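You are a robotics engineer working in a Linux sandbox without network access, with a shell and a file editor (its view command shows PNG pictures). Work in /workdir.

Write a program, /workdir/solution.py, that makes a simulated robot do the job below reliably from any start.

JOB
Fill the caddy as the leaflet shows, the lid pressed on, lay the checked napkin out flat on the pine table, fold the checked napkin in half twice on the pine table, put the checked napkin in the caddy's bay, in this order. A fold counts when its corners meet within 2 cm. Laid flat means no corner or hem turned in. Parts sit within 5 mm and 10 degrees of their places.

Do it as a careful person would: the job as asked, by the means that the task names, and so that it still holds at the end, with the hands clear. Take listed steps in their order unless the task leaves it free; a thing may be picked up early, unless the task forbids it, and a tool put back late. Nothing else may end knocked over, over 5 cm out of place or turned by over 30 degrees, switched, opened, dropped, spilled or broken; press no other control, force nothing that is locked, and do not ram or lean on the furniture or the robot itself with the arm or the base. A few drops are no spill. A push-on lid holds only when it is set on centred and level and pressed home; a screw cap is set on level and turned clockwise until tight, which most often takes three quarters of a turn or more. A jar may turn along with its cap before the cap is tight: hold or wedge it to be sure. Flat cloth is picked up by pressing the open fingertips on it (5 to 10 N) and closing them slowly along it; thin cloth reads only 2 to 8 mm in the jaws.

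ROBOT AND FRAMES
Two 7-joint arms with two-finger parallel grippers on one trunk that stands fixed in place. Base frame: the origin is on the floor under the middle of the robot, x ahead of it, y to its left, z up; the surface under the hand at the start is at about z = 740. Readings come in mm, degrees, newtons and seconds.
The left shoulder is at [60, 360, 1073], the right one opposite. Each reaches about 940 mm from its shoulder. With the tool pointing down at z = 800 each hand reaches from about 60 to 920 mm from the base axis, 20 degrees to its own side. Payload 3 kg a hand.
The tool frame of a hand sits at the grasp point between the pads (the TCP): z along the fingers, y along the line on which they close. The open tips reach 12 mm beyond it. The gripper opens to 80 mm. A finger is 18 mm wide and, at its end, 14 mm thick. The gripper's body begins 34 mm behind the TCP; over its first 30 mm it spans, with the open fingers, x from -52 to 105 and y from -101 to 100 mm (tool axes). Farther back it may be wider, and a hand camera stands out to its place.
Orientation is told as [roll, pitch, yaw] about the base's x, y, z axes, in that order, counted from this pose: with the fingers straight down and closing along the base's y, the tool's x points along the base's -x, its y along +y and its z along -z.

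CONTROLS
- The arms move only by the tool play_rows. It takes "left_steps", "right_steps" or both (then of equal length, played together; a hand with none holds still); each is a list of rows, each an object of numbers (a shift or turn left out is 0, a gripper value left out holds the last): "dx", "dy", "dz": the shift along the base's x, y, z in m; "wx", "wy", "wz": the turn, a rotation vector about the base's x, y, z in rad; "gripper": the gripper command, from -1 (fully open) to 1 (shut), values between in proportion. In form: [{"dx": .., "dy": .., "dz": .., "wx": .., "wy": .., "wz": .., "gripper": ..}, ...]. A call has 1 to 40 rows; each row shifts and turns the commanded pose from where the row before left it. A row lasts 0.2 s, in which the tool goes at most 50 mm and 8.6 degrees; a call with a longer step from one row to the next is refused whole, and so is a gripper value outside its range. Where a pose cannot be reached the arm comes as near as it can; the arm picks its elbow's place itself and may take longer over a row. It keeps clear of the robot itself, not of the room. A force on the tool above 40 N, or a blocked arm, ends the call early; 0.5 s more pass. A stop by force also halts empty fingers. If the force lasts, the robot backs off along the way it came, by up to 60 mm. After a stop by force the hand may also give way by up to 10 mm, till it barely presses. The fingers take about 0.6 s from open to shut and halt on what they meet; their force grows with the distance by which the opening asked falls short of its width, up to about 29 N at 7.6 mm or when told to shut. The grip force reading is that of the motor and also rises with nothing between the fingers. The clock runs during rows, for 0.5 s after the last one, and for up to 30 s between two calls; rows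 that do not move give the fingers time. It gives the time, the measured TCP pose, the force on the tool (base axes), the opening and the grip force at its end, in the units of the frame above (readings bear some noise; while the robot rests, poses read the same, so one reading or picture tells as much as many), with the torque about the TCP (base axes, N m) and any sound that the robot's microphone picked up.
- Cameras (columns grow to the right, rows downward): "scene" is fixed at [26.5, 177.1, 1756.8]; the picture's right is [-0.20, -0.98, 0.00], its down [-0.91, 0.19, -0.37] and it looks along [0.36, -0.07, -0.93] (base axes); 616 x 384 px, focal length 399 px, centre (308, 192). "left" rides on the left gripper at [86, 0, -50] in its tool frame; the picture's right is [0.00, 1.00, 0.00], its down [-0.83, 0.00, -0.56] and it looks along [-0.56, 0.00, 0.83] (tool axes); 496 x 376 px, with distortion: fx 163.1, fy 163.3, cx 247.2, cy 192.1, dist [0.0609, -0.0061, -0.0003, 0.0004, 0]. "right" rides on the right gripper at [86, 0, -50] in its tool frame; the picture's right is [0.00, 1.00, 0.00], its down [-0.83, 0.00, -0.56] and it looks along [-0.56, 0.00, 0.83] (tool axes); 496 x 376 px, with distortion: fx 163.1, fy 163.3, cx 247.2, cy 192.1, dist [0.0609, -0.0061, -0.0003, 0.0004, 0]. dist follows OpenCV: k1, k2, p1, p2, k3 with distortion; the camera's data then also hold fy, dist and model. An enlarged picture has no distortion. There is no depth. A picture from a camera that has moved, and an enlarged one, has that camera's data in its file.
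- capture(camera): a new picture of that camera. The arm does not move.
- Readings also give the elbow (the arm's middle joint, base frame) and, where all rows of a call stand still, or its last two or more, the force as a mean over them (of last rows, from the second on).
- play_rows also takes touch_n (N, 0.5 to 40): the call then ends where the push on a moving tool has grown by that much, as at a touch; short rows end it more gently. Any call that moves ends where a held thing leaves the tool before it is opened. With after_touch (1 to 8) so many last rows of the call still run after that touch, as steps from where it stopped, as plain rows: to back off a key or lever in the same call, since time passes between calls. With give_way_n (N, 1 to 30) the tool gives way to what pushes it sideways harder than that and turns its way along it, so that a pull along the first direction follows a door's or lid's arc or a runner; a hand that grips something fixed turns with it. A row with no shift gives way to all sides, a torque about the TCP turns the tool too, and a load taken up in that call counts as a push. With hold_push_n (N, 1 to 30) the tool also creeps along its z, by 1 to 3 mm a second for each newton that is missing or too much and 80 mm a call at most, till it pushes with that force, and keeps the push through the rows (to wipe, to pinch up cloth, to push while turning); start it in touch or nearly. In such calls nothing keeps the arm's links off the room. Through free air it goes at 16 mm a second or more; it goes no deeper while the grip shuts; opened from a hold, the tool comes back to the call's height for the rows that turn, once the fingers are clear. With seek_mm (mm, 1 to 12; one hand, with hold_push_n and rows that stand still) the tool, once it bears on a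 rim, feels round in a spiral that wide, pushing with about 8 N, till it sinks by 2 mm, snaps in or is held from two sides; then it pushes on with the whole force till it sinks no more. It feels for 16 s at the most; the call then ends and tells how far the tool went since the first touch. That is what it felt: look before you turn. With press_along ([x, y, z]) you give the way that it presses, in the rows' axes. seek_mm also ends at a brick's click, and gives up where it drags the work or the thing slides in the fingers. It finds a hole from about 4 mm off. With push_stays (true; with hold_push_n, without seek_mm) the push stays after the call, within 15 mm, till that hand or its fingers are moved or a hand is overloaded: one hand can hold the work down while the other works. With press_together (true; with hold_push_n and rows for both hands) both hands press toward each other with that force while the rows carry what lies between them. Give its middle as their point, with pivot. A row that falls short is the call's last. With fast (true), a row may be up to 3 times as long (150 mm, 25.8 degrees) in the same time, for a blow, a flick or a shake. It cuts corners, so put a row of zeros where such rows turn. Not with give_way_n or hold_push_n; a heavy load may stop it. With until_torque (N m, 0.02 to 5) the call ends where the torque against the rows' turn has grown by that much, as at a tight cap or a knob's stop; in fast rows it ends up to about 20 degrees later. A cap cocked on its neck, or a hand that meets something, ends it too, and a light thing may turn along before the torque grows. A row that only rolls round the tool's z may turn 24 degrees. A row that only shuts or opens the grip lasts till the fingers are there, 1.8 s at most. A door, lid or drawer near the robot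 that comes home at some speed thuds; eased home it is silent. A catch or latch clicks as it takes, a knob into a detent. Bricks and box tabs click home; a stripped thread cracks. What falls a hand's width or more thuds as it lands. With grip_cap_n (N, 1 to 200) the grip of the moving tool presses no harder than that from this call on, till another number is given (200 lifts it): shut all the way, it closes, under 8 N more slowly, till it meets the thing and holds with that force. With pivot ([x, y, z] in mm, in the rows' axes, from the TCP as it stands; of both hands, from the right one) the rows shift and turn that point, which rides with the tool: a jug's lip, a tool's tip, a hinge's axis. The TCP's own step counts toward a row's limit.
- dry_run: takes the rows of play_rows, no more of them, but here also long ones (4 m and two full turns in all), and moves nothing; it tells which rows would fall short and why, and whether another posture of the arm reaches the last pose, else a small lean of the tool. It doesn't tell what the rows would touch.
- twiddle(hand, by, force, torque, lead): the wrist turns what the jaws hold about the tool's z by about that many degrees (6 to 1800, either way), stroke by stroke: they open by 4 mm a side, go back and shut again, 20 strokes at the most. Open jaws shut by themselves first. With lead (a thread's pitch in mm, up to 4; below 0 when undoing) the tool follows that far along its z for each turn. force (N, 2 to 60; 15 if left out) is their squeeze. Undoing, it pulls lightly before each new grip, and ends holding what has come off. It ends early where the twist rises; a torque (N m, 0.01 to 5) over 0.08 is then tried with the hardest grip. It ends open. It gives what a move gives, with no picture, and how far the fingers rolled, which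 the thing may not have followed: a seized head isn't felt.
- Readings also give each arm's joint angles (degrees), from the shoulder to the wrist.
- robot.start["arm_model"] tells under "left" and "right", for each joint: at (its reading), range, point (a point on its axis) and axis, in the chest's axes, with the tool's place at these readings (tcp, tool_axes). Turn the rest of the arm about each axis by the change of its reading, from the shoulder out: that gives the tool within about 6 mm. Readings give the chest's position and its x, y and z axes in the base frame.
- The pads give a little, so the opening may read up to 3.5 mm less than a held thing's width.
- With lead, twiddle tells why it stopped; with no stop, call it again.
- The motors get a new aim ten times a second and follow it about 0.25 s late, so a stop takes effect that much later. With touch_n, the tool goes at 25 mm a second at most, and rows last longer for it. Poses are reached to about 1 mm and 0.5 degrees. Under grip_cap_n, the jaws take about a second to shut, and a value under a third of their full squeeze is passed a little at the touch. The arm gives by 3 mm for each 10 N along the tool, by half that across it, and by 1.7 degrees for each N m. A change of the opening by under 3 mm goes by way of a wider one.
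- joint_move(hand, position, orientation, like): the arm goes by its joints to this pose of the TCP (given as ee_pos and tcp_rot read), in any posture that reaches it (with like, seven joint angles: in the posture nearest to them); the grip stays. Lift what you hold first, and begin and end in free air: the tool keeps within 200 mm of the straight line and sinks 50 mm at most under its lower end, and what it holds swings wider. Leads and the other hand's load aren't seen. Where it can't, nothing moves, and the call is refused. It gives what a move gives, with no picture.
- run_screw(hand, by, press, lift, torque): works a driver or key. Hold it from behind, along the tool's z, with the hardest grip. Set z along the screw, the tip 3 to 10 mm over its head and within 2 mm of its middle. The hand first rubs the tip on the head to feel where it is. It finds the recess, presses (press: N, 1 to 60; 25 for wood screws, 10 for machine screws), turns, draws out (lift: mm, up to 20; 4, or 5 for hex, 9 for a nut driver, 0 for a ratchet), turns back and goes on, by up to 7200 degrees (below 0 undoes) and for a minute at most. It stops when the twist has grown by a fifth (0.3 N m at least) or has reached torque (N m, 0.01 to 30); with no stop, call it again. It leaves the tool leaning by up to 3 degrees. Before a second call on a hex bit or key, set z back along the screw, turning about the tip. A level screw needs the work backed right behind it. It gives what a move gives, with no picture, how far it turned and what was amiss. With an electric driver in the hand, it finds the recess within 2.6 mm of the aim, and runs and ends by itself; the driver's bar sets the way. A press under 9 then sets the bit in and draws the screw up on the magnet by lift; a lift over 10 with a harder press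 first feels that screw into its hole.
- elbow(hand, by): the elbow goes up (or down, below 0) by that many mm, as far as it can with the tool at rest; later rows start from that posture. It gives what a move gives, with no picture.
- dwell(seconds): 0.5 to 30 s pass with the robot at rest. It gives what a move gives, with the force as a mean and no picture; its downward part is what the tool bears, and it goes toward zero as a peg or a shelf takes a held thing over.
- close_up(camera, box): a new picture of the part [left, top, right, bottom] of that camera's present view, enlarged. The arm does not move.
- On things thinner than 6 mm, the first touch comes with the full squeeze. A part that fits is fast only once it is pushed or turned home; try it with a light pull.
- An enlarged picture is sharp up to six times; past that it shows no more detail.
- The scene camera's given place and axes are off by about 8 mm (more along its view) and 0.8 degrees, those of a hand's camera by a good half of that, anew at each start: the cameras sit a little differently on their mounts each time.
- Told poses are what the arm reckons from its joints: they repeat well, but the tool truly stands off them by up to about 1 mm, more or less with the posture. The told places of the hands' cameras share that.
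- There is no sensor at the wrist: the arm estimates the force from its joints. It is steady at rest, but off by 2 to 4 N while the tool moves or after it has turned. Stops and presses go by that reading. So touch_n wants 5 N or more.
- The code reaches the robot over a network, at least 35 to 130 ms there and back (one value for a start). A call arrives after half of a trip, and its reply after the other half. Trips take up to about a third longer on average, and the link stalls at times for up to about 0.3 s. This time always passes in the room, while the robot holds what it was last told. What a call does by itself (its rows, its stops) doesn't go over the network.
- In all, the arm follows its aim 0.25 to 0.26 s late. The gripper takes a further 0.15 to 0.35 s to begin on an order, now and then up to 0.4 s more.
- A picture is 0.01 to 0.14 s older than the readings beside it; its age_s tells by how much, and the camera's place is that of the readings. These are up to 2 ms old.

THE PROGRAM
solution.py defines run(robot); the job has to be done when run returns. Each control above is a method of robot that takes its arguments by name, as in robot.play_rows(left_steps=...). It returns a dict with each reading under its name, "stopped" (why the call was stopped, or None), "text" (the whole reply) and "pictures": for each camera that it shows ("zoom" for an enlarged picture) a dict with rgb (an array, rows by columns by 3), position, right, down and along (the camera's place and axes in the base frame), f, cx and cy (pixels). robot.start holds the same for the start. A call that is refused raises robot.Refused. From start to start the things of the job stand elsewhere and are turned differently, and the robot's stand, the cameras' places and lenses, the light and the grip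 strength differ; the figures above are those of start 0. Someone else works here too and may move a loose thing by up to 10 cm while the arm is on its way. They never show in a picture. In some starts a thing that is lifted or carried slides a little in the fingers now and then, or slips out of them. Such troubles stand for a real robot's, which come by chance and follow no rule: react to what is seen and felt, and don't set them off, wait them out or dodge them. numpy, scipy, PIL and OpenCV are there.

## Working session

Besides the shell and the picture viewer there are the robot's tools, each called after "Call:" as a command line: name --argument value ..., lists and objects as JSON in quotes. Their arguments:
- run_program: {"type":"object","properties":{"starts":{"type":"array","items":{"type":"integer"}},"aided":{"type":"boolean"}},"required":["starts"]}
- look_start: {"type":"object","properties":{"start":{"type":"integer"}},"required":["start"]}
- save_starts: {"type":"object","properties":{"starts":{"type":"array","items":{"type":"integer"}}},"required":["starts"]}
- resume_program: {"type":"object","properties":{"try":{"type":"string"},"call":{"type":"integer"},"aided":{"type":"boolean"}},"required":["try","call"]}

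Start 0 reads:
t: 0.0
left_ee_pos: [462.6, 432.1, 1072.8]
left_tcp_rot: [0.0, 0.1, 0.0]
left_contact_force: [0.0, 0.0, 0.0]
left_ft_torque: [0.0, 0.0, 0.0]
left_finger_gap: 80.2
left_finger_force: 0.0
left_joint angles: [-7.4, -24.2, -2.6, 143.3, -1.2, 60.9, -9.2]
left_elbow: [6.0, 357.1, 1394.9]
right_ee_pos: [552.9, 35.5, 1044.8]
right_tcp_rot: [0.0, 0.0, 0.0]
right_contact_force: [0.0, 0.0, 0.0]
right_ft_torque: [0.0, 0.0, 0.0]
right_finger_gap: 80.2
right_finger_force: 0.0
right_joint angles: [34.5, 15.7, 4.7, 101.7, -1.4, 62.6, 39.7]
right_elbow: [192.1, -261.0, 1355.1]
chest position: [-0.2, 0.2, 1073.1]
chest axes: [[1.0, 0.0, 0.0], [0.0, 1.0, 0.0], [0.0, 0.0, 1.0]]
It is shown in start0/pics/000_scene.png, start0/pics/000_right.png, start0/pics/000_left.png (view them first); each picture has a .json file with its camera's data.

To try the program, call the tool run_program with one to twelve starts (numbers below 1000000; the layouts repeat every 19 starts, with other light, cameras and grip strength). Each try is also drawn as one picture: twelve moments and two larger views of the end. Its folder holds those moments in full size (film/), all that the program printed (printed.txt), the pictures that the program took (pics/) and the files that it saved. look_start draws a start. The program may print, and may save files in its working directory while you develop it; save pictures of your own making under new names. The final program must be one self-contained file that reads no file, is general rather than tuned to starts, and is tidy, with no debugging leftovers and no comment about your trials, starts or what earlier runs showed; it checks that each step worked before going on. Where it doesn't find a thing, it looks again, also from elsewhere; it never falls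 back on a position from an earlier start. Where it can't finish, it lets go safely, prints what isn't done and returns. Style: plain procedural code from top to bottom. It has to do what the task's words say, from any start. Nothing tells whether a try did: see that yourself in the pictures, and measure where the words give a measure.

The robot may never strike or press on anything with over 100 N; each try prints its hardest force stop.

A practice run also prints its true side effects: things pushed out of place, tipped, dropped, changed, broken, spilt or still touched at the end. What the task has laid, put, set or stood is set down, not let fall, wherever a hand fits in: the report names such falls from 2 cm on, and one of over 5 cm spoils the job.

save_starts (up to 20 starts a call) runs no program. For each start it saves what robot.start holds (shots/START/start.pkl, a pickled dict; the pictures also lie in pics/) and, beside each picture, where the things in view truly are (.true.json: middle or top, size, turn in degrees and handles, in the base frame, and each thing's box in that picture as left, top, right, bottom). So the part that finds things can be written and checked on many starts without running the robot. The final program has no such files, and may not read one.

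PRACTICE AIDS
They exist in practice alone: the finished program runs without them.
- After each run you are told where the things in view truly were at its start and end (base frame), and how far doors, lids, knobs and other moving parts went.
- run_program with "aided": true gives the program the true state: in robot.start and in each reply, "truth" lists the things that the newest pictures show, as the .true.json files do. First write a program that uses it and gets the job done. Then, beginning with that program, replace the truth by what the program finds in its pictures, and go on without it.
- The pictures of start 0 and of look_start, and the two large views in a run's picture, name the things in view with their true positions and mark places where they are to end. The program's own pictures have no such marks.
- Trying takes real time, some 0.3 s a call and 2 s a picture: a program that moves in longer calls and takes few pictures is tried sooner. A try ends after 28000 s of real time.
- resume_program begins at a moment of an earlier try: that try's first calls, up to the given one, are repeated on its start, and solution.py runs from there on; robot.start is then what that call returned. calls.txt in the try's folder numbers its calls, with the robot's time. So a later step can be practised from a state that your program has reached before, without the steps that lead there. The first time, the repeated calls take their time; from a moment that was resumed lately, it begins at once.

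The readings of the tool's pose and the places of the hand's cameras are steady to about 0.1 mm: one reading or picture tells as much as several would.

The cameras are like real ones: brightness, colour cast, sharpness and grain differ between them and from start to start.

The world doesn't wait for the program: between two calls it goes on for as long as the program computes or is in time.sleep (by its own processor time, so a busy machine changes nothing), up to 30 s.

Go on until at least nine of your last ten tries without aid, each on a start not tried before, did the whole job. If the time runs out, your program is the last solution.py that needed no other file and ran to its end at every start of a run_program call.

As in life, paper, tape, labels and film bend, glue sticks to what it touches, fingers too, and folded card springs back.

```bash
cd /workdir; ls -laR . | head -50; cat start0/pics/*.json; nproc; free -g; python3 -V; pip list 2>/dev/null
```

```text
.:
total 16
drwxr-xr-x  4 agent agent 4096 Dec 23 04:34 .
drwxr-xr-x 22 root  root  4096 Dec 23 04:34 ..
drwxr-xr-x  2 agent agent 4096 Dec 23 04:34 pics
drwxr-xr-x  3 agent agent 4096 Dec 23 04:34 start0

./pics:
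total 8
drwxr-xr-x 2 agent agent 4096 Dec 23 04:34 .
drwxr-xr-x 4 agent agent 4096 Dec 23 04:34 ..

./start0:
total 12
drwxr-xr-x 3 agent agent 4096 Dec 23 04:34 .
drwxr-xr-x 4 agent agent 4096 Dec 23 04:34 ..
drwxr-xr-x 2 agent agent 4096 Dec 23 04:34 pics

./start0/pics:
total 912
drwxr-xr-x 2 agent agent   4096 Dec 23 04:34 .
drwxr-xr-x 3 agent agent   4096 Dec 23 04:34 ..
-rw-r--r-- 1 agent agent    271 Jan  1  1970 000_left.json
-rw-r--r-- 1 agent agent 294417 Jan  1  1970 000_left.png
-rw-r--r-- 1 agent agent    272 Jan  1  1970 000_right.json
-rw-r--r-- 1 agent agent 276327 Jan  1  1970 000_right.png
-rw-r--r-- 1 agent agent    196 Jan  1  1970 000_scene.json
-rw-r--r-- 1 agent agent 339890 Jan  1  1970 000_scene.png
{"position": [376.7, 432.6, 1123.7], "right": [-0.0, 1.0, -0.0007], "down": [0.8282, 0.0004, 0.5605], "along": [0.5605, -0.0006, -0.8282], "f": 163.1, "cx": 247.2, "cy": 192.1, "fy": 163.3, "dist": [0.0609, -0.0061, -0.0003, 0.0004, 0], "model": "radial", "age_s": 0.043}{"position": [467.0, 34.9, 1095.8], "right": [0.0007, 1.0, 0.0004], "down": [0.8267, -0.0009, 0.5626], "along": [0.5626, -0.0001, -0.8267], "f": 163.1, "cx": 247.2, "cy": 192.1, "fy": 163.3, "dist": [0.0609, -0.0061, -0.0003, 0.0004, 0], "model": "radial", "age_s": 0.047}{"position": [26.5, 177.1, 1756.8], "right": [-0.1999, -0.9798, 0.0], "down": [-0.9098, 0.1856, -0.3713], "along": [0.3638, -0.0742, -0.9285], "f": 399.3, "cx": 308.0, "cy": 192.0, "age_s": 0.049}2
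               total        used        free      shared  buff/cache   available
Mem:               3           0           3           0           0           3
Swap:              0           0           0
Python 3.13.15
```

View /workdir/start0/pics/000_scene.png

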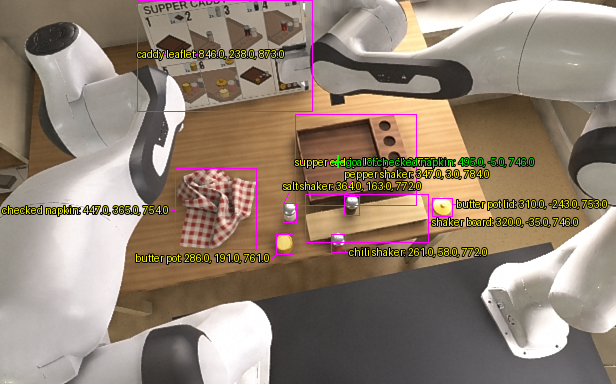

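View /workdir/start0/pics/000_right.png

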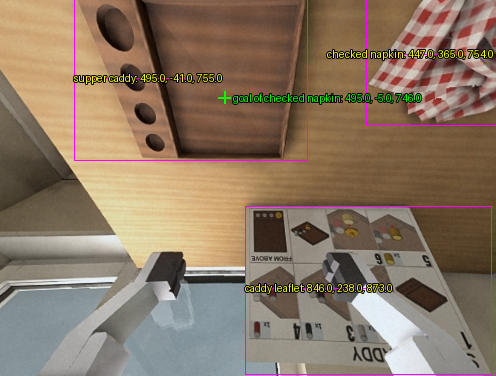

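View /workdir/start0/pics/000_left.png

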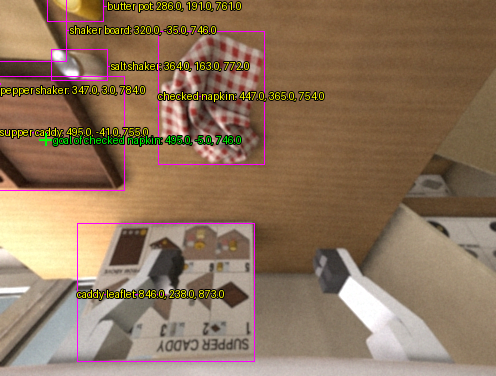

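Call:
save_starts --starts '[0,1,2,3,4,5,6,7,8,9,10,11,12,13,14,15,16,17,18]'

```text
shots/0: start.pkl, pics/000_scene.true.json, pics/000_right.true.json, pics/000_left.true.json
shots/1: start.pkl, pics/000_scene.true.json, pics/000_right.true.json, pics/000_left.true.json
shots/2: start.pkl, pics/000_scene.true.json, pics/000_right.true.json, pics/000_left.true.json
shots/3: start.pkl, pics/000_scene.true.json, pics/000_right.true.json, pics/000_left.true.json
shots/4: start.pkl, pics/000_scene.true.json, pics/000_right.true.json, pics/000_left.true.json
shots/5: start.pkl, pics/000_scene.true.json, pics/000_right.true.json, pics/000_left.true.json
shots/6: start.pkl, pics/000_scene.true.json, pics/000_right.true.json, pics/000_left.true.json
shots/7: start.pkl, pics/000_scene.true.json, pics/000_right.true.json, pics/000_left.true.json
shots/8: start.pkl, pics/000_scene.true.json, pics/000_right.true.json, pics/000_left.true.json
shots/9: start.pkl, pics/000_scene.true.json, pics/000_right.true.json, pics/000_left.true.json
shots/10: start.pkl, pics/000_scene.true.json, pics/000_right.true.json, pics/000_left.true.json
shots/11: start.pkl, pics/000_scene.true.json, pics/000_right.true.json, pics/000_left.true.json
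shots/12: start.pkl, pics/000_scene.true.json, pics/000_right.true.json, pics/000_left.true.json
shots/13: start.pkl, pics/000_scene.true.json, pics/000_right.true.json, pics/000_left.true.json
shots/14: start.pkl, pics/000_scene.true.json, pics/000_right.true.json, pics/000_left.true.json
shots/15: start.pkl, pics/000_scene.true.json, pics/000_right.true.json, pics/000_left.true.json
shots/16: start.pkl, pics/000_scene.true.json, pics/000_right.true.json, pics/000_left.true.json
shots/17: start.pkl, pics/000_scene.true.json, pics/000_right.true.json, pics/000_left.true.json
shots/18: start.pkl, pics/000_scene.true.json, pics/000_right.true.json, pics/000_left.true.json
```

```bash
cd /workdir; ls -R shots/0; cat shots/0/pics/000_scene.true.json; python3 -c "
import pickle
d=pickle.load(open('shots/0/start.pkl','rb'))
for k,v in d.items():
    if k=='pictures':
        for c,p in v.items(): print(c,{a:(b if a!='rgb' else b.shape) for a,b in p.items()})
    else: print(k,':',v)
import cv2,scipy,numpy;print(cv2.__version__,scipy.__version__,numpy.__version__)
"; python3 -c "import matplotlib" ; python3 -c "import mujoco"; python3 -c "import skimage"; which gcc g++ cc
```

```text
shots/0:
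pics
start.pkl

shots/0/pics:
000_left.json
000_left.png
000_left.true.json
000_right.json
000_right.png
000_right.true.json
000_scene.json
000_scene.png
000_scene.true.json
{"time_s": 0.0, "things": [{"name": "supper caddy", "centre": [495.0, -41.0, 755.0], "size": [294.0, 222.0, 30.0], "yaw": -90.0, "tilt": 0, "foot_top_z": [740.0, 770.0], "box": [295, 114, 416, 205]}, {"name": "chili shaker", "centre": [261.0, 58.0, 772.0], "size": [32.0, 32.0, 64.0], "yaw": -145.0, "tilt": 0, "foot_top_z": [740.0, 804.0], "box": [331, 234, 345, 252]}, {"name": "salt shaker", "centre": [364.0, 163.0, 772.0], "size": [32.0, 32.0, 64.0], "yaw": 178.0, "tilt": 0, "foot_top_z": [740.0, 804.0], "box": [283, 203, 296, 222]}, {"name": "pepper shaker", "centre": [347.0, 3.0, 784.0], "size": [32.0, 32.0, 64.0], "yaw": -169.0, "tilt": 0, "foot_top_z": [752.0, 816.0], "box": [344, 196, 359, 215]}, {"name": "butter pot", "centre": [286.0, 191.0, 761.0], "size": [42.0, 42.0, 42.0], "yaw": -9.0, "tilt": 0, "foot_top_z": [740.0, 782.0], "box": [276, 234, 293, 254]}, {"name": "butter pot lid", "centre": [310.0, -243.0, 753.0], "size": [49.0, 49.0, 27.0], "yaw": 76.0, "tilt": 0, "foot_top_z": [740.0, 767.0], "box": [432, 198, 452, 216]}, {"name": "checked napkin", "centre": [447.0, 365.0, 754.0], "corners": [[321.0, 358.0, 744.0], [481.0, 238.0, 741.0], [531.0, 418.0, 756.0], [339.0, 461.0, 741.0]], "top_z": 787.0, "own_corners": [[479.0, 393.0, 741.0], [528.0, 325.0, 746.0], [481.0, 238.0, 741.0], [339.0, 461.0, 741.0]], "lies_open": 0.33, "box": [175, 168, 256, 249]}, {"name": "pine table", "top": [645.0, 250.0, 740.0], "size": [1220.0, 780.0], "yaw": 90.0}, {"name": "caddy's bay", "top": [495.0, -5.0, 746.0], "size": [208.0, 208.0], "yaw": 90.0}, {"name": "shaker board", "centre": [320.0, -35.0, 746.0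], "size": [320.0, 75.0, 12.0], "yaw": -90.0, "tilt": 0, "foot_top_z": [740.0, 752.0], "box": [305, 194, 428, 242]}, {"name": "caddy leaflet", "centre": [846.0, 238.0, 873.0], "size": [420.0, 193.0, 265.0], "yaw": -90.0, "tilt": 0, "foot_top_z": [740.0, 1005.0], "box": [137, 0, 312, 111]}]}stopped : None
text : t: 0.0
left_ee_pos: [462.6, 432.1, 1072.8]
left_tcp_rot: [0.0, 0.1, 0.0]
left_contact_force: [0.0, 0.0, 0.0]
left_ft_torque: [0.0, 0.0, 0.0]
left_finger_gap: 80.2
left_finger_force: 0.0
left_joint angles: [-7.4, -24.2, -2.6, 143.3, -1.2, 60.9, -9.2]
left_elbow: [6.0, 357.1, 1394.9]
right_ee_pos: [552.9, 35.5, 1044.8]
right_tcp_rot: [0.0, 0.0, 0.0]
right_contact_force: [0.0, 0.0, 0.0]
right_ft_torque: [0.0, 0.0, 0.0]
right_finger_gap: 80.2
right_finger_force: 0.0
right_joint angles: [34.5, 15.7, 4.7, 101.7, -1.4, 62.6, 39.7]
right_elbow: [192.1, -261.0, 1355.1]
chest position: [-0.2, 0.2, 1073.1]
chest axes: [[1.0, 0.0, 0.0], [0.0, 1.0, 0.0], [0.0, 0.0, 1.0]]
t : 0.0
left_ee_pos : [462.6, 432.1, 1072.8]
left_tcp_rot : [0.0, 0.1, 0.0]
left_contact_force : [0.0, 0.0, 0.0]
left_ft_torque : [0.0, 0.0, 0.0]
left_finger_gap : 80.2
left_finger_force : 0.0
left_joint angles : [-7.4, -24.2, -2.6, 143.3, -1.2, 60.9, -9.2]
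left_elbow : [6.0, 357.1, 1394.9]
right_ee_pos : [552.9, 35.5, 1044.8]
right_tcp_rot : [0.0, 0.0, 0.0]
right_contact_force : [0.0, 0.0, 0.0]
right_ft_torque : [0.0, 0.0, 0.0]
right_finger_gap : 80.2
right_finger_force : 0.0
right_joint angles : [34.5, 15.7, 4.7, 101.7, -1.4, 62.6, 39.7]
right_elbow : [192.1, -261.0, 1355.1]
chest position : [-0.2, 0.2, 1073.1]
chest axes : [[1.0, 0.0, 0.0], [0.0, 1.0, 0.0], [0.0, 0.0, 1.0]]
scene {'position': array([  26.5,  177.1, 1756.8]), 'right': array([-0.1999, -0.9798,  0.    ]), 'down': array([-0.9098,  0.1856, -0.3713]), 'along': array([ 0.3638, -0.0742, -0.9285]), 'f': 399.3, 'cx': 308.0, 'cy': 192.0, 'age_s': 0.049, 'rgb': (384, 616, 3)}
right {'position': array([ 467. ,   34.9, 1095.8]), 'right': array([7.e-04, 1.e+00, 4.e-04]), 'down': array([ 0.8267, -0.0009,  0.5626]), 'along': array([ 5.626e-01, -1.000e-04, -8.267e-01]), 'f': 163.1, 'cx': 247.2, 'cy': 192.1, 'fy': 163.3, 'dist': array([ 0.0609, -0.0061, -0.0003,  0.0004,  0.    ]), 'model': 'radial', 'age_s': 0.047, 'rgb': (376, 496, 3)}
left {'position': array([ 376.7,  432.6, 1123.7]), 'right': array([-0.e+00,  1.e+00, -7.e-04]), 'down': array([8.282e-01, 4.000e-04, 5.605e-01]), 'along': array([ 5.605e-01, -6.000e-04, -8.282e-01]), 'f': 163.1, 'cx': 247.2, 'cy': 192.1, 'fy': 163.3, 'dist': array([ 0.0609, -0.0061, -0.0003,  0.0004,  0.    ]), 'model': 'radial', 'age_s': 0.043, 'rgb': (376, 496, 3)}
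arm_model : {'left': {'at': [-7.44, -24.17, -2.55, 143.32, -1.19, 60.93, -9.16], 'range': [[-164.0, 164.0], [-99.0, 99.0], [-164.0, 164.0], [6.0, 174.0], [-164.0, 164.0], [-33.0, 179.0], [-209.0, 119.0]], 'point': [[60.0, 360.0, 0.0], [60.0, 360.0, 0.0], [-68.3, 343.3, 288.3], [5.8, 356.6, 322.0], [376.2, 418.2, 206.9], [376.2, 418.2, 206.9], [462.9, 432.2, 99.7]], 'axis': [[0.0, 0.0, -1.0], [-0.1294, 0.9916, 0.0], [0.4059, 0.053, -0.9124], [-0.1696, 0.9854, -0.0182], [-0.862, -0.1393, 0.4874], [-0.1596, 0.9872, -0.0001], [0.0017, 0.0003, 1.0]], 'slides': [False, False, False, False, False, False, False], 'tcp': [462.7, 432.2, -0.3], 'tool_axes': [[-1.0, -0.0004, 0.0017], [-0.0004, 1.0, -0.0003], [-0.0017, -0.0003, -1.0]]}, 'right': {'at': [34.46, 15.73, 4.74, 101.69, -1.44, 62.59, 39.71], 'range': [[-164.0, 164.0], [-99.0, 99.0], [-164.0, 164.0], [6.0, 174.0], [-164.0, 164.0], [-33.0, 179.0], [-209.0, 119.0]], 'point': [[60.0, -360.0, 0.0], [60.0, -360.0, 0.0], [130.7, -311.5, 304.2], [192.1, -261.1, 281.9], [485.0, -20.8, 178.6], [485.0, -20.8, 178.6], [552.8, 35.5, 71.7]], 'axis': [[0.0, 0.0, 1.0], [-0.5658, 0.8246, 0.0], [0.2236, 0.1534, 0.9625], [-0.6294, 0.7767, 0.0224], [0.6835, 0.5671, -0.4597], [-0.6385, 0.7696, 0.0001], [0.0005, 0.0006, -1.0]], 'slides': [False, False, False, False, False, False, False], 'tcp': [552.8, 35.6, -28.3], 'tool_axes': [[-1.0, 0.0005, -0.0005], [0.0005, 1.0, 0.0006], [0.0005, 0.0006, -1.0]]}}
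4.12.0 1.16.1 2.3.5Traceback (most recent call last):
  File "<string>", line 1, in <module>
    import matplotlib
ModuleNotFoundError: No module named 'matplotlib'
Traceback (most recent call last):
  File "<string>", line 1, in <module>
    import skimage
ModuleNotFoundError: No module named 'skimage'
which: no gcc in (/usr/local/sbin:/usr/local/bin:/usr/sbin:/usr/bin:/sbin:/bin)
which: no g++ in (/usr/local/sbin:/usr/local/bin:/usr/sbin:/usr/bin:/sbin:/bin)
which: no cc in (/usr/local/sbin:/usr/local/bin:/usr/sbin:/usr/bin:/sbin:/bin)
```

```bash
cd /workdir; mkdir -p v; cat > sheet.py <<'E'
import pickle,cv2,numpy as np,json
for cam in ['scene']:
    ims=[]
    for s in range(19):
        d=pickle.load(open(f'shots/{s}/start.pkl','rb'))
        im=d['pictures'][cam]['rgb'][:,:,::-1].copy()
        cv2.putText(im,str(s),(5,25),0,0.9,(0,255,0),2)
        ims.append(im)
    ims.append(ims[0]*0)
    for k in range(0,20,6):
        sub=ims[k:k+6]
        while len(sub)<6: sub.append(ims[0]*0)
        cv2.imwrite(f'v/{cam}{k}.png',np.vstack([np.hstack(sub[i:i+2]) for i in (0,2,4)]))
for s in range(19):
    d=pickle.load(open(f'shots/{s}/start.pkl','rb'))
    print('==',s,d['left_ee_pos'],d['left_tcp_rot'],d['right_ee_pos'],d['right_tcp_rot'],d['chest position'],d['pictures']['scene']['position'],d['pictures']['scene']['f'])
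    T={}
    for c in ('scene','left','right'):
        for t in json.load(open(f'shots/{s}/pics/000_{c}.true.json'))['things']: T[t['name']]=t
    for n,t in T.items():
        print('   ',n,t.get('centre',t.get('top')),t.get('size'),t.get('yaw'),t.get('own_corners',''),t.get('lies_open',''))
E
python3 sheet.py
```

```text
== 0 [462.6, 432.1, 1072.8] [0.0, 0.1, 0.0] [552.9, 35.5, 1044.8] [0.0, 0.0, 0.0] [-0.2, 0.2, 1073.1] [  26.5  177.1 1756.8] 399.3
    supper caddy [495.0, -41.0, 755.0] [294.0, 222.0, 30.0] -90.0  
    chili shaker [261.0, 58.0, 772.0] [32.0, 32.0, 64.0] -145.0  
    salt shaker [364.0, 163.0, 772.0] [32.0, 32.0, 64.0] 178.0  
    pepper shaker [347.0, 3.0, 784.0] [32.0, 32.0, 64.0] -169.0  
    butter pot [286.0, 191.0, 761.0] [42.0, 42.0, 42.0] -9.0  
    butter pot lid [310.0, -243.0, 753.0] [49.0, 49.0, 27.0] 76.0  
    checked napkin [447.0, 365.0, 754.0] None None [[479.0, 393.0, 741.0], [528.0, 325.0, 746.0], [481.0, 238.0, 741.0], [339.0, 461.0, 741.0]] 0.33
    pine table [645.0, 250.0, 740.0] [1220.0, 780.0] 90.0  
    caddy's bay [495.0, -5.0, 746.0] [208.0, 208.0] 90.0  
    shaker board [320.0, -35.0, 746.0] [320.0, 75.0, 12.0] -90.0  
    caddy leaflet [846.0, 238.0, 873.0] [420.0, 193.0, 265.0] -90.0  
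== 1 [571.7, 331.5, 1038.1] [0.0, -0.1, -0.1] [595.4, -185.9, 1044.1] [0.0, 0.0, 0.0] [-0.1, 0.1, 1073.1] [ 365.2  115.4 1842.1] 497.9
    supper caddy [545.0, -141.0, 755.0] [294.0, 222.0, 30.0] -90.0  
    chili shaker [321.0, 58.0, 772.0] [32.0, 32.0, 64.0] 103.0  
    salt shaker [382.0, -105.0, 784.0] [32.0, 32.0, 64.0] 91.0  
    pepper shaker [314.0, -112.0, 772.0] [32.0, 32.0, 64.0] -141.0  
    butter pot [313.0, -287.0, 766.0] [42.0, 42.0, 42.0] 71.0  
    butter pot lid [403.0, -339.0, 753.0] [49.0, 49.0, 27.0] -16.0  
    checked napkin [534.0, 210.0, 755.0] None None [[571.0, 241.0, 741.0], [617.0, 161.0, 756.0], [542.0, 89.0, 741.0], [450.0, 322.0, 741.0]] 0.33
    pine table [695.0, 150.0, 740.0] [1220.0, 780.0] 90.0  
    caddy's bay [545.0, -105.0, 746.0] [208.0, 208.0] 90.0  
    shaker board [369.0, -111.0, 746.0] [320.0, 75.0, 12.0] -92.0  
    caddy leaflet [917.0, 127.0, 873.0] [420.0, 193.0, 265.0] -91.0  
== 2 [503.8, 270.0, 1056.2] [-0.1, -0.1, 0.0] [626.4, -173.6, 1042.8] [0.0, 0.0, 0.0] [-0.1, -0.1, 1072.8] [ 242.8 -106.8 1759. ] 321.6
    supper caddy [595.0, -91.0, 755.0] [294.0, 222.0, 30.0] -90.0  
    chili shaker [404.0, 106.0, 772.0] [32.0, 32.0, 64.0] -128.0  
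    salt shaker [391.0, -84.0, 784.0] [32.0, 32.0, 64.0] -106.0  
    pepper shaker [396.0, 16.0, 784.0] [32.0, 32.0, 64.0] 89.0  
    butter pot [401.0, -182.0, 773.0] [42.0, 42.0, 42.0] -91.0  
    butter pot lid [376.0, -304.0, 760.0] [49.0, 49.0, 27.0] -53.0  
    checked napkin [495.0, 226.0, 755.0] None None [[524.0, 254.0, 740.0], [596.0, 212.0, 752.0], [490.0, 101.0, 741.0], [365.0, 300.0, 742.0]] 0.38
    pine table [745.0, 200.0, 740.0] [1220.0, 780.0] 90.0  
    caddy's bay [595.0, -55.0, 746.0] [208.0, 208.0] 90.0  
    shaker board [402.0, -122.0, 746.0] [320.0, 75.0, 12.0] -91.0  
== 3 [607.3, 285.1, 1072.6] [0.0, 0.0, 0.1] [628.9, -219.0, 1041.8] [0.0, -0.1, 0.1] [-0.0, -0.2, 1072.9] [ 110.3   88.3 1739.9] 391.6
    supper caddy [495.0, -141.0, 755.0] [294.0, 222.0, 30.0] -90.0  
    chili shaker [322.0, 65.0, 772.0] [32.0, 32.0, 64.0] -96.0  
    salt shaker [391.0, 62.0, 772.0] [32.0, 32.0, 64.0] 69.0  
    pepper shaker [338.0, -220.0, 784.0] [32.0, 32.0, 64.0] -128.0  
    butter pot [319.0, -25.0, 773.0] [42.0, 42.0, 42.0] -136.0  
    butter pot lid [260.0, -232.0, 760.0] [49.0, 49.0, 27.0] 118.0  
    checked napkin [430.0, 166.0, 754.0] None None [[460.0, 203.0, 741.0], [522.0, 127.0, 752.0], [435.0, 25.0, 743.0], [324.0, 224.0, 741.0]] 0.35
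    pine table [645.0, 150.0, 740.0] [1220.0, 780.0] 90.0  
    caddy's bay [495.0, -105.0, 746.0] [208.0, 208.0] 90.0  
    caddy leaflet [890.0, 123.0, 873.0] [420.0, 193.0, 265.0] -86.0  
    shaker board [320.0, -144.0, 746.0] [320.0, 75.0, 12.0] -94.0  
== 4 [524.2, 396.1, 1034.6] [0.0, 0.1, -0.1] [656.5, -129.3, 1067.1] [0.0, 0.0, -0.1] [-0.1, 0.1, 1072.9] [ 283.1   83.8 1747.1] 403.7
    supper caddy [544.0, -106.0, 755.0] [294.0, 222.0, 30.0] -87.0  
    chili shaker [367.0, 45.0, 784.0] [32.0, 32.0, 64.0] -90.0  
    salt shaker [376.0, -69.0, 784.0] [32.0, 32.0, 64.0] 171.0  
    pepper shaker [312.0, 57.0, 772.0] [32.0, 32.0, 64.0] -54.0  
    butter pot [427.0, 111.0, 761.0] [42.0, 42.0, 42.0] -26.0  
    butter pot lid [351.0, -190.0, 765.0] [49.0, 49.0, 27.0] -166.0  
    checked napkin [549.0, 302.0, 755.0] None None [[588.0, 322.0, 741.0], [623.0, 239.0, 742.0], [554.0, 177.0, 742.0], [468.0, 418.0, 741.0]] 0.36
    pine table [695.0, 200.0, 740.0] [1220.0, 780.0] 90.0  
    caddy's bay [542.0, -70.0, 746.0] [208.0, 208.0] 93.0  
    shaker board [367.0, -87.0, 746.0] [320.0, 75.0, 12.0] -90.0  
== 5 [502.2, 353.4, 1037.7] [0.0, 0.1, 0.1] [661.4, -202.7, 1013.0] [0.0, 0.0, 0.1] [-0.1, 0.0, 1073.0] [ 253.7   95.6 1826.1] 389.3
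    supper caddy [586.0, -82.0, 755.0] [294.0, 222.0, 30.0] -90.0  
    chili shaker [466.0, 111.0, 772.0] [32.0, 32.0, 64.0] 49.0  
    salt shaker [445.0, -19.0, 784.0] [32.0, 32.0, 64.0] -90.0  
    pepper shaker [363.0, -53.0, 772.0] [32.0, 32.0, 64.0] 53.0  
    butter pot [364.0, -135.0, 767.0] [42.0, 42.0, 42.0] -29.0  
    butter pot lid [466.0, -292.0, 753.0] [49.0, 49.0, 27.0] -117.0  
    checked napkin [552.0, 244.0, 755.0] None None [[589.0, 281.0, 741.0], [639.0, 206.0, 747.0], [578.0, 124.0, 741.0], [431.0, 329.0, 744.0]] 0.37
    pine table [745.0, 200.0, 740.0] [1220.0, 780.0] 90.0  
    caddy's bay [586.0, -46.0, 746.0] [208.0, 208.0] 90.0  
    shaker board [420.0, -85.0, 746.0] [320.0, 75.0, 12.0] -90.0  
== 6 [568.1, 307.2, 1060.4] [0.0, 0.0, 0.0] [565.9, -199.6, 1072.0] [0.0, -0.1, 0.0] [-0.1, 0.1, 1073.1] [ 264.9  100.6 1816.6] 502.9
    supper caddy [548.0, -150.0, 755.0] [294.0, 222.0, 30.0] -93.0  
    chili shaker [305.0, 29.0, 772.0] [32.0, 32.0, 64.0] -173.0  
    salt shaker [362.0, -202.0, 784.0] [32.0, 32.0, 64.0] -150.0  
    pepper shaker [432.0, -343.0, 772.0] [32.0, 32.0, 64.0] 155.0  
    butter pot [365.0, -359.0, 761.0] [42.0, 42.0, 42.0] -88.0  
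    butter pot lid [345.0, -131.0, 765.0] [49.0, 49.0, 27.0] -79.0  
    checked napkin [552.0, 226.0, 757.0] None None [[584.0, 255.0, 741.0], [640.0, 205.0, 759.0], [558.0, 131.0, 741.0], [460.0, 323.0, 744.0]] 0.32
    pine table [695.0, 150.0, 740.0] [1220.0, 780.0] 90.0  
    caddy's bay [549.0, -114.0, 746.0] [208.0, 208.0] 87.0  
    shaker board [353.0, -150.0, 746.0] [320.0, 75.0, 12.0] -92.0  
    caddy leaflet [899.0, 111.0, 873.0] [420.0, 193.0, 265.0] -108.0  
== 7 [433.6, 368.3, 1049.3] [0.0, 0.0, 0.0] [639.9, -129.7, 1014.3] [0.0, -0.1, -0.1] [-0.1, -0.0, 1073.0] [ 210.5  -60.7 1793.3] 323.3
    supper caddy [545.0, -41.0, 755.0] [294.0, 222.0, 30.0] -90.0  
    chili shaker [378.0, 22.0, 784.0] [32.0, 32.0, 64.0] -17.0  
    salt shaker [401.0, -70.0, 784.0] [32.0, 32.0, 64.0] -13.0  
    pepper shaker [398.0, 147.0, 772.0] [32.0, 32.0, 64.0] 16.0  
    butter pot [346.0, -175.0, 773.0] [42.0, 42.0, 42.0] 81.0  
    butter pot lid [430.0, -245.0, 753.0] [49.0, 49.0, 27.0] -72.0  
    checked napkin [533.0, 320.0, 757.0] None None [[563.0, 352.0, 741.0], [618.0, 285.0, 741.0], [550.0, 188.0, 741.0], [442.0, 408.0, 741.0]] 0.32
    pine table [695.0, 250.0, 740.0] [1220.0, 780.0] 90.0  
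    caddy's bay [545.0, -5.0, 746.0] [208.0, 208.0] 90.0  
    shaker board [370.0, -35.0, 746.0] [320.0, 75.0, 12.0] -90.0  
    caddy leaflet [893.0, 189.0, 873.0] [420.0, 193.0, 265.0] -76.0  
== 8 [420.3, 302.4, 1068.8] [0.0, 0.0, 0.0] [655.6, -158.7, 990.8] [0.0, 0.0, 0.0] [0.1, 0.0, 1073.1] [ 330.5   61.3 1798.2] 512.2
    supper caddy [545.0, -91.0, 755.0] [294.0, 222.0, 30.0] -90.0  
    chili shaker [323.0, 92.0, 772.0] [32.0, 32.0, 64.0] 6.0  
    salt shaker [316.0, -39.0, 772.0] [32.0, 32.0, 64.0] -146.0  
    pepper shaker [397.0, -79.0, 784.0] [32.0, 32.0, 64.0] 127.0  
    butter pot [403.0, -287.0, 761.0] [42.0, 42.0, 42.0] 41.0  
    butter pot lid [394.0, -216.0, 765.0] [49.0, 49.0, 27.0] -94.0  
    checked napkin [556.0, 272.0, 756.0] None None [[591.0, 307.0, 741.0], [641.0, 222.0, 767.0], [581.0, 155.0, 741.0], [453.0, 373.0, 741.0]] 0.35
    pine table [695.0, 200.0, 740.0] [1220.0, 780.0] 90.0  
    caddy's bay [545.0, -55.0, 746.0] [208.0, 208.0] 90.0  
    shaker board [370.0, -85.0, 746.0] [320.0, 75.0, 12.0] -90.0  
    caddy leaflet [904.0, 130.0, 873.0] [420.0, 193.0, 265.0] -93.0  
== 9 [498.7, 180.3, 990.1] [0.0, 0.0, 0.0] [644.7, -256.0, 1073.9] [0.0, 0.0, 0.0] [-0.1, 0.0, 1072.9] [ 260.2  -67.3 1795.2] 376.3
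    supper caddy [547.0, -180.0, 755.0] [294.0, 222.0, 30.0] -89.0  
    chili shaker [340.0, -301.0, 784.0] [32.0, 32.0, 64.0] -38.0  
    salt shaker [390.0, 18.0, 772.0] [32.0, 32.0, 64.0] 2.0  
    pepper shaker [315.0, -132.0, 772.0] [32.0, 32.0, 64.0] -142.0  
    butter pot [341.0, -221.0, 773.0] [42.0, 42.0, 42.0] 76.0  
    butter pot lid [420.0, -393.0, 753.0] [49.0, 49.0, 27.0] 169.0  
    checked napkin [467.0, 129.0, 755.0] None None [[508.0, 154.0, 741.0], [553.0, 84.0, 753.0], [498.0, 14.0, 741.0], [358.0, 227.0, 741.0]] 0.35
    pine table [695.0, 100.0, 740.0] [1220.0, 780.0] 90.0  
    caddy's bay [546.0, -144.0, 746.0] [208.0, 208.0] 91.0  
    caddy leaflet [865.0, 54.0, 873.0] [420.0, 193.0, 265.0] -88.0  
    shaker board [370.0, -185.0, 746.0] [320.0, 75.0, 12.0] -90.0  
== 10 [508.4, 153.2, 995.3] [0.0, 0.0, 0.1] [499.4, -213.7, 1054.3] [0.0, -0.1, 0.1] [0.1, -0.1, 1072.9] [ 285.3  848.  1739.4] 527.5
    supper caddy [543.0, -201.0, 755.0] [294.0, 222.0, 30.0] -88.0  
    chili shaker [422.0, 23.0, 772.0] [32.0, 32.0, 64.0] -87.0  
    salt shaker [366.0, 25.0, 756.0] [32.0, 32.0, 64.0] -178.0  
    pepper shaker [311.0, -310.0, 772.0] [32.0, 32.0, 64.0] -152.0  
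    butter pot [369.0, -399.0, 761.0] [42.0, 42.0, 42.0] 124.0  
    butter pot lid [340.0, -207.0, 765.0] [49.0, 49.0, 27.0] -13.0  
    checked napkin [534.0, 144.0, 756.0] None None [[560.0, 173.0, 740.0], [602.0, 145.0, 759.0], [515.0, 40.0, 741.0], [441.0, 237.0, 741.0]] 0.33
    pine table [695.0, 100.0, 740.0] [1220.0, 780.0] 90.0  
    caddy's bay [542.0, -165.0, 746.0] [208.0, 208.0] 92.0  
    shaker board [370.0, -185.0, 746.0] [320.0, 75.0, 12.0] -90.0  
    caddy leaflet [866.0, 28.0, 873.0] [420.0, 193.0, 265.0] -110.0  
== 11 [513.4, 307.5, 1044.1] [0.0, 0.0, 0.1] [636.7, -118.1, 1034.6] [0.0, 0.0, 0.1] [0.0, 0.1, 1072.9] [ 154.9 -149.4 1759.1] 318.6
    supper caddy [539.0, -142.0, 755.0] [294.0, 222.0, 30.0] -91.0  
    chili shaker [361.0, -102.0, 784.0] [32.0, 32.0, 64.0] 6.0  
    salt shaker [423.0, 100.0, 772.0] [32.0, 32.0, 64.0] 8.0  
    pepper shaker [346.0, 122.0, 772.0] [32.0, 32.0, 64.0] -148.0  
    butter pot [311.0, -161.0, 766.0] [42.0, 42.0, 42.0] 103.0  
    butter pot lid [350.0, -264.0, 762.0] [49.0, 49.0, 27.0] -145.0  
    checked napkin [519.0, 258.0, 758.0] None None [[552.0, 281.0, 741.0], [615.0, 217.0, 769.0], [587.0, 200.0, 747.0], [391.0, 348.0, 746.0]] 0.28
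    pine table [695.0, 200.0, 740.0] [1220.0, 780.0] 90.0  
    caddy's bay [540.0, -106.0, 746.0] [208.0, 208.0] 89.0  
    shaker board [369.0, -99.0, 746.0] [320.0, 75.0, 12.0] -89.0  
== 12 [523.5, 367.3, 1017.5] [0.0, 0.0, 0.0] [481.7, -60.4, 996.3] [0.0, 0.0, 0.0] [0.3, -0.1, 1072.9] [ 447.1  261.1 1833.6] 519.4
    supper caddy [595.0, -41.0, 755.0] [294.0, 222.0, 30.0] -89.0  
    chili shaker [451.0, 182.0, 772.0] [32.0, 32.0, 64.0] 135.0  
    salt shaker [417.0, -239.0, 772.0] [32.0, 32.0, 64.0] 16.0  
    pepper shaker [367.0, 113.0, 772.0] [32.0, 32.0, 64.0] -115.0  
    butter pot [399.0, -27.0, 773.0] [42.0, 42.0, 42.0] 13.0  
    butter pot lid [432.0, -105.0, 765.0] [49.0, 49.0, 27.0] 83.0  
    checked napkin [608.0, 323.0, 755.0] None None [[644.0, 355.0, 741.0], [705.0, 296.0, 762.0], [588.0, 259.0, 741.0], [535.0, 434.0, 742.0]] 0.32
    pine table [745.0, 250.0, 740.0] [1220.0, 780.0] 90.0  
    caddy's bay [595.0, -5.0, 746.0] [208.0, 208.0] 91.0  
    shaker board [424.0, -21.0, 746.0] [320.0, 75.0, 12.0] -89.0  
== 13 [445.1, 502.5, 1020.9] [-0.1, 0.2, 0.0] [538.6, 25.0, 993.6] [0.0, -0.1, 0.1] [0.1, -0.1, 1073.0] [ 289.7  159.3 1799.3] 311.7
    supper caddy [495.0, 9.0, 755.0] [294.0, 222.0, 30.0] -90.0  
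    chili shaker [433.0, 187.0, 772.0] [32.0, 32.0, 64.0] 98.0  
    salt shaker [323.0, 86.0, 784.0] [32.0, 32.0, 64.0] -177.0  
    pepper shaker [363.0, 211.0, 772.0] [32.0, 32.0, 64.0] 119.0  
    butter pot [305.0, -19.0, 773.0] [42.0, 42.0, 42.0] -62.0  
    butter pot lid [277.0, -109.0, 765.0] [49.0, 49.0, 27.0] 144.0  
    checked napkin [402.0, 389.0, 757.0] None None [[442.0, 426.0, 741.0], [490.0, 354.0, 761.0], [413.0, 296.0, 741.0], [307.0, 490.0, 741.0]] 0.33
    pine table [645.0, 300.0, 740.0] [1220.0, 780.0] 90.0  
    caddy's bay [495.0, 45.0, 746.0] [208.0, 208.0] 90.0  
    shaker board [314.0, -15.0, 746.0] [320.0, 75.0, 12.0] -92.0  
    caddy leaflet [824.0, 240.0, 873.0] [420.0, 193.0, 265.0] -74.0  
== 14 [553.0, 410.6, 1042.7] [0.0, 0.0, 0.0] [545.6, -146.6, 994.3] [0.0, 0.0, 0.0] [-0.2, -0.2, 1073.0] [ 162.3  120.3 1750.5] 461.4
    supper caddy [595.0, -91.0, 755.0] [294.0, 222.0, 30.0] -92.0  
    chili shaker [389.0, -236.0, 784.0] [32.0, 32.0, 64.0] 14.0  
    salt shaker [413.0, 112.0, 772.0] [32.0, 32.0, 64.0] 170.0  
    pepper shaker [367.0, -296.0, 772.0] [32.0, 32.0, 64.0] -76.0  
    butter pot [407.0, -152.0, 773.0] [42.0, 42.0, 42.0] -169.0  
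    butter pot lid [469.0, -301.0, 753.0] [49.0, 49.0, 27.0] -154.0  
    checked napkin [542.0, 312.0, 759.0] None None [[576.0, 342.0, 741.0], [618.0, 285.0, 780.0], [543.0, 241.0, 741.0], [453.0, 407.0, 741.0]] 0.22
    pine table [745.0, 200.0, 740.0] [1220.0, 780.0] 90.0  
    caddy's bay [596.0, -55.0, 746.0] [208.0, 208.0] 88.0  
    shaker board [420.0, -85.0, 746.0] [320.0, 75.0, 12.0] -90.0  
== 15 [590.1, 321.6, 1000.4] [0.0, 0.0, 0.0] [504.4, -102.9, 1055.9] [-0.1, 0.1, 0.1] [-0.1, 0.1, 1073.0] [ 288.3 -240.7 2104.3] 486.9
    supper caddy [595.0, -71.0, 755.0] [294.0, 222.0, 30.0] 178.0  
    chili shaker [335.0, -74.0, 784.0] [32.0, 32.0, 64.0] 99.0  
    salt shaker [389.0, -326.0, 772.0] [32.0, 32.0, 64.0] -140.0  
    pepper shaker [323.0, -349.0, 772.0] [32.0, 32.0, 64.0] -43.0  
    butter pot [373.0, 68.0, 761.0] [42.0, 42.0, 42.0] 71.0  
    butter pot lid [525.0, -266.0, 753.0] [49.0, 49.0, 27.0] -44.0  
    checked napkin [488.0, 237.0, 755.0] None None [[529.0, 264.0, 741.0], [577.0, 213.0, 757.0], [498.0, 108.0, 741.0], [393.0, 334.0, 741.0]] 0.34
    pine table [695.0, 150.0, 740.0] [1220.0, 780.0] 90.0  
    caddy's bay [631.0, -72.0, 746.0] [208.0, 208.0] -2.0  
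    shaker board [370.0, -135.0, 746.0] [320.0, 75.0, 12.0] -90.0  
    caddy leaflet [910.0, 131.0, 873.0] [420.0, 193.0, 265.0] -80.0  
== 16 [504.2, 224.1, 1079.8] [0.0, 0.0, 0.0] [616.2, -196.1, 1055.5] [0.0, 0.0, 0.0] [-0.1, 0.1, 1073.0] [ 160.   -14.5 1728.7] 451.6
    supper caddy [545.0, -191.0, 755.0] [294.0, 222.0, 30.0] -90.0  
    chili shaker [306.0, -211.0, 772.0] [32.0, 32.0, 64.0] 152.0  
    salt shaker [320.0, 28.0, 772.0] [32.0, 32.0, 64.0] -42.0  
    pepper shaker [382.0, 26.0, 772.0] [32.0, 32.0, 64.0] 122.0  
    butter pot [386.0, -259.0, 773.0] [42.0, 42.0, 42.0] 13.0  
    butter pot lid [372.0, -355.0, 765.0] [49.0, 49.0, 27.0] -41.0  
    checked napkin [554.0, 180.0, 757.0] None None [[591.0, 217.0, 741.0], [641.0, 147.0, 762.0], [576.0, 68.0, 741.0], [459.0, 285.0, 741.0]] 0.32
    pine table [695.0, 100.0, 740.0] [1220.0, 780.0] 90.0  
    caddy's bay [545.0, -155.0, 746.0] [208.0, 208.0] 90.0  
    shaker board [362.0, -197.0, 746.0] [320.0, 75.0, 12.0] -89.0  
    caddy leaflet [897.0, 65.0, 873.0] [420.0, 193.0, 265.0] -86.0  
== 17 [506.2, 297.2, 1042.7] [0.0, 0.0, -0.1] [407.5, -50.5, 1056.5] [0.1, 0.0, 0.0] [-0.0, -0.1, 1073.1] [ 172.8 -512.2 1528.9] 410.3
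    supper caddy [546.0, -88.0, 755.0] [294.0, 222.0, 30.0] -89.0  
    chili shaker [371.0, 103.0, 772.0] [32.0, 32.0, 64.0] 151.0  
    salt shaker [351.0, 33.0, 784.0] [32.0, 32.0, 64.0] 70.0  
    pepper shaker [321.0, -42.0, 784.0] [32.0, 32.0, 64.0] -13.0  
    butter pot [348.0, -138.0, 773.0] [42.0, 42.0, 42.0] 5.0  
    butter pot lid [324.0, -269.0, 760.0] [49.0, 49.0, 27.0] -88.0  
    checked napkin [482.0, 320.0, 754.0] None None [[528.0, 349.0, 741.0], [576.0, 271.0, 743.0], [480.0, 173.0, 741.0], [365.0, 388.0, 741.0]] 0.38
    pine table [695.0, 200.0, 740.0] [1220.0, 780.0] 90.0  
    caddy's bay [545.0, -52.0, 746.0] [208.0, 208.0] 91.0  
    shaker board [354.0, -89.0, 746.0] [320.0, 75.0, 12.0] -88.0  
== 18 [525.4, 240.5, 1003.0] [0.0, 0.0, 0.0] [542.7, -184.2, 986.0] [0.0, 0.0, 0.0] [0.0, 0.1, 1073.0] [ 165.1   85.2 1733.6] 436.5
    supper caddy [547.0, -158.0, 755.0] [294.0, 222.0, 30.0] -91.0  
    chili shaker [380.0, -24.0, 784.0] [32.0, 32.0, 64.0] 112.0  
    salt shaker [385.0, -95.0, 784.0] [32.0, 32.0, 64.0] -131.0  
    pepper shaker [319.0, 21.0, 772.0] [32.0, 32.0, 64.0] 175.0  
    butter pot [422.0, 58.0, 761.0] [42.0, 42.0, 42.0] 67.0  
    butter pot lid [322.0, -300.0, 762.0] [49.0, 49.0, 27.0] -145.0  
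    checked napkin [532.0, 202.0, 755.0] None None [[568.0, 230.0, 741.0], [620.0, 172.0, 741.0], [549.0, 82.0, 741.0], [409.0, 283.0, 741.0]] 0.35
    pine table [695.0, 150.0, 740.0] [1220.0, 780.0] 90.0  
    caddy's bay [548.0, -122.0, 746.0] [208.0, 208.0] 89.0  
    shaker board [363.0, -147.0, 746.0] [320.0, 75.0, 12.0] -93.0  
    caddy leaflet [889.0, 107.0, 873.0] [420.0, 193.0, 265.0] -97.0  
```

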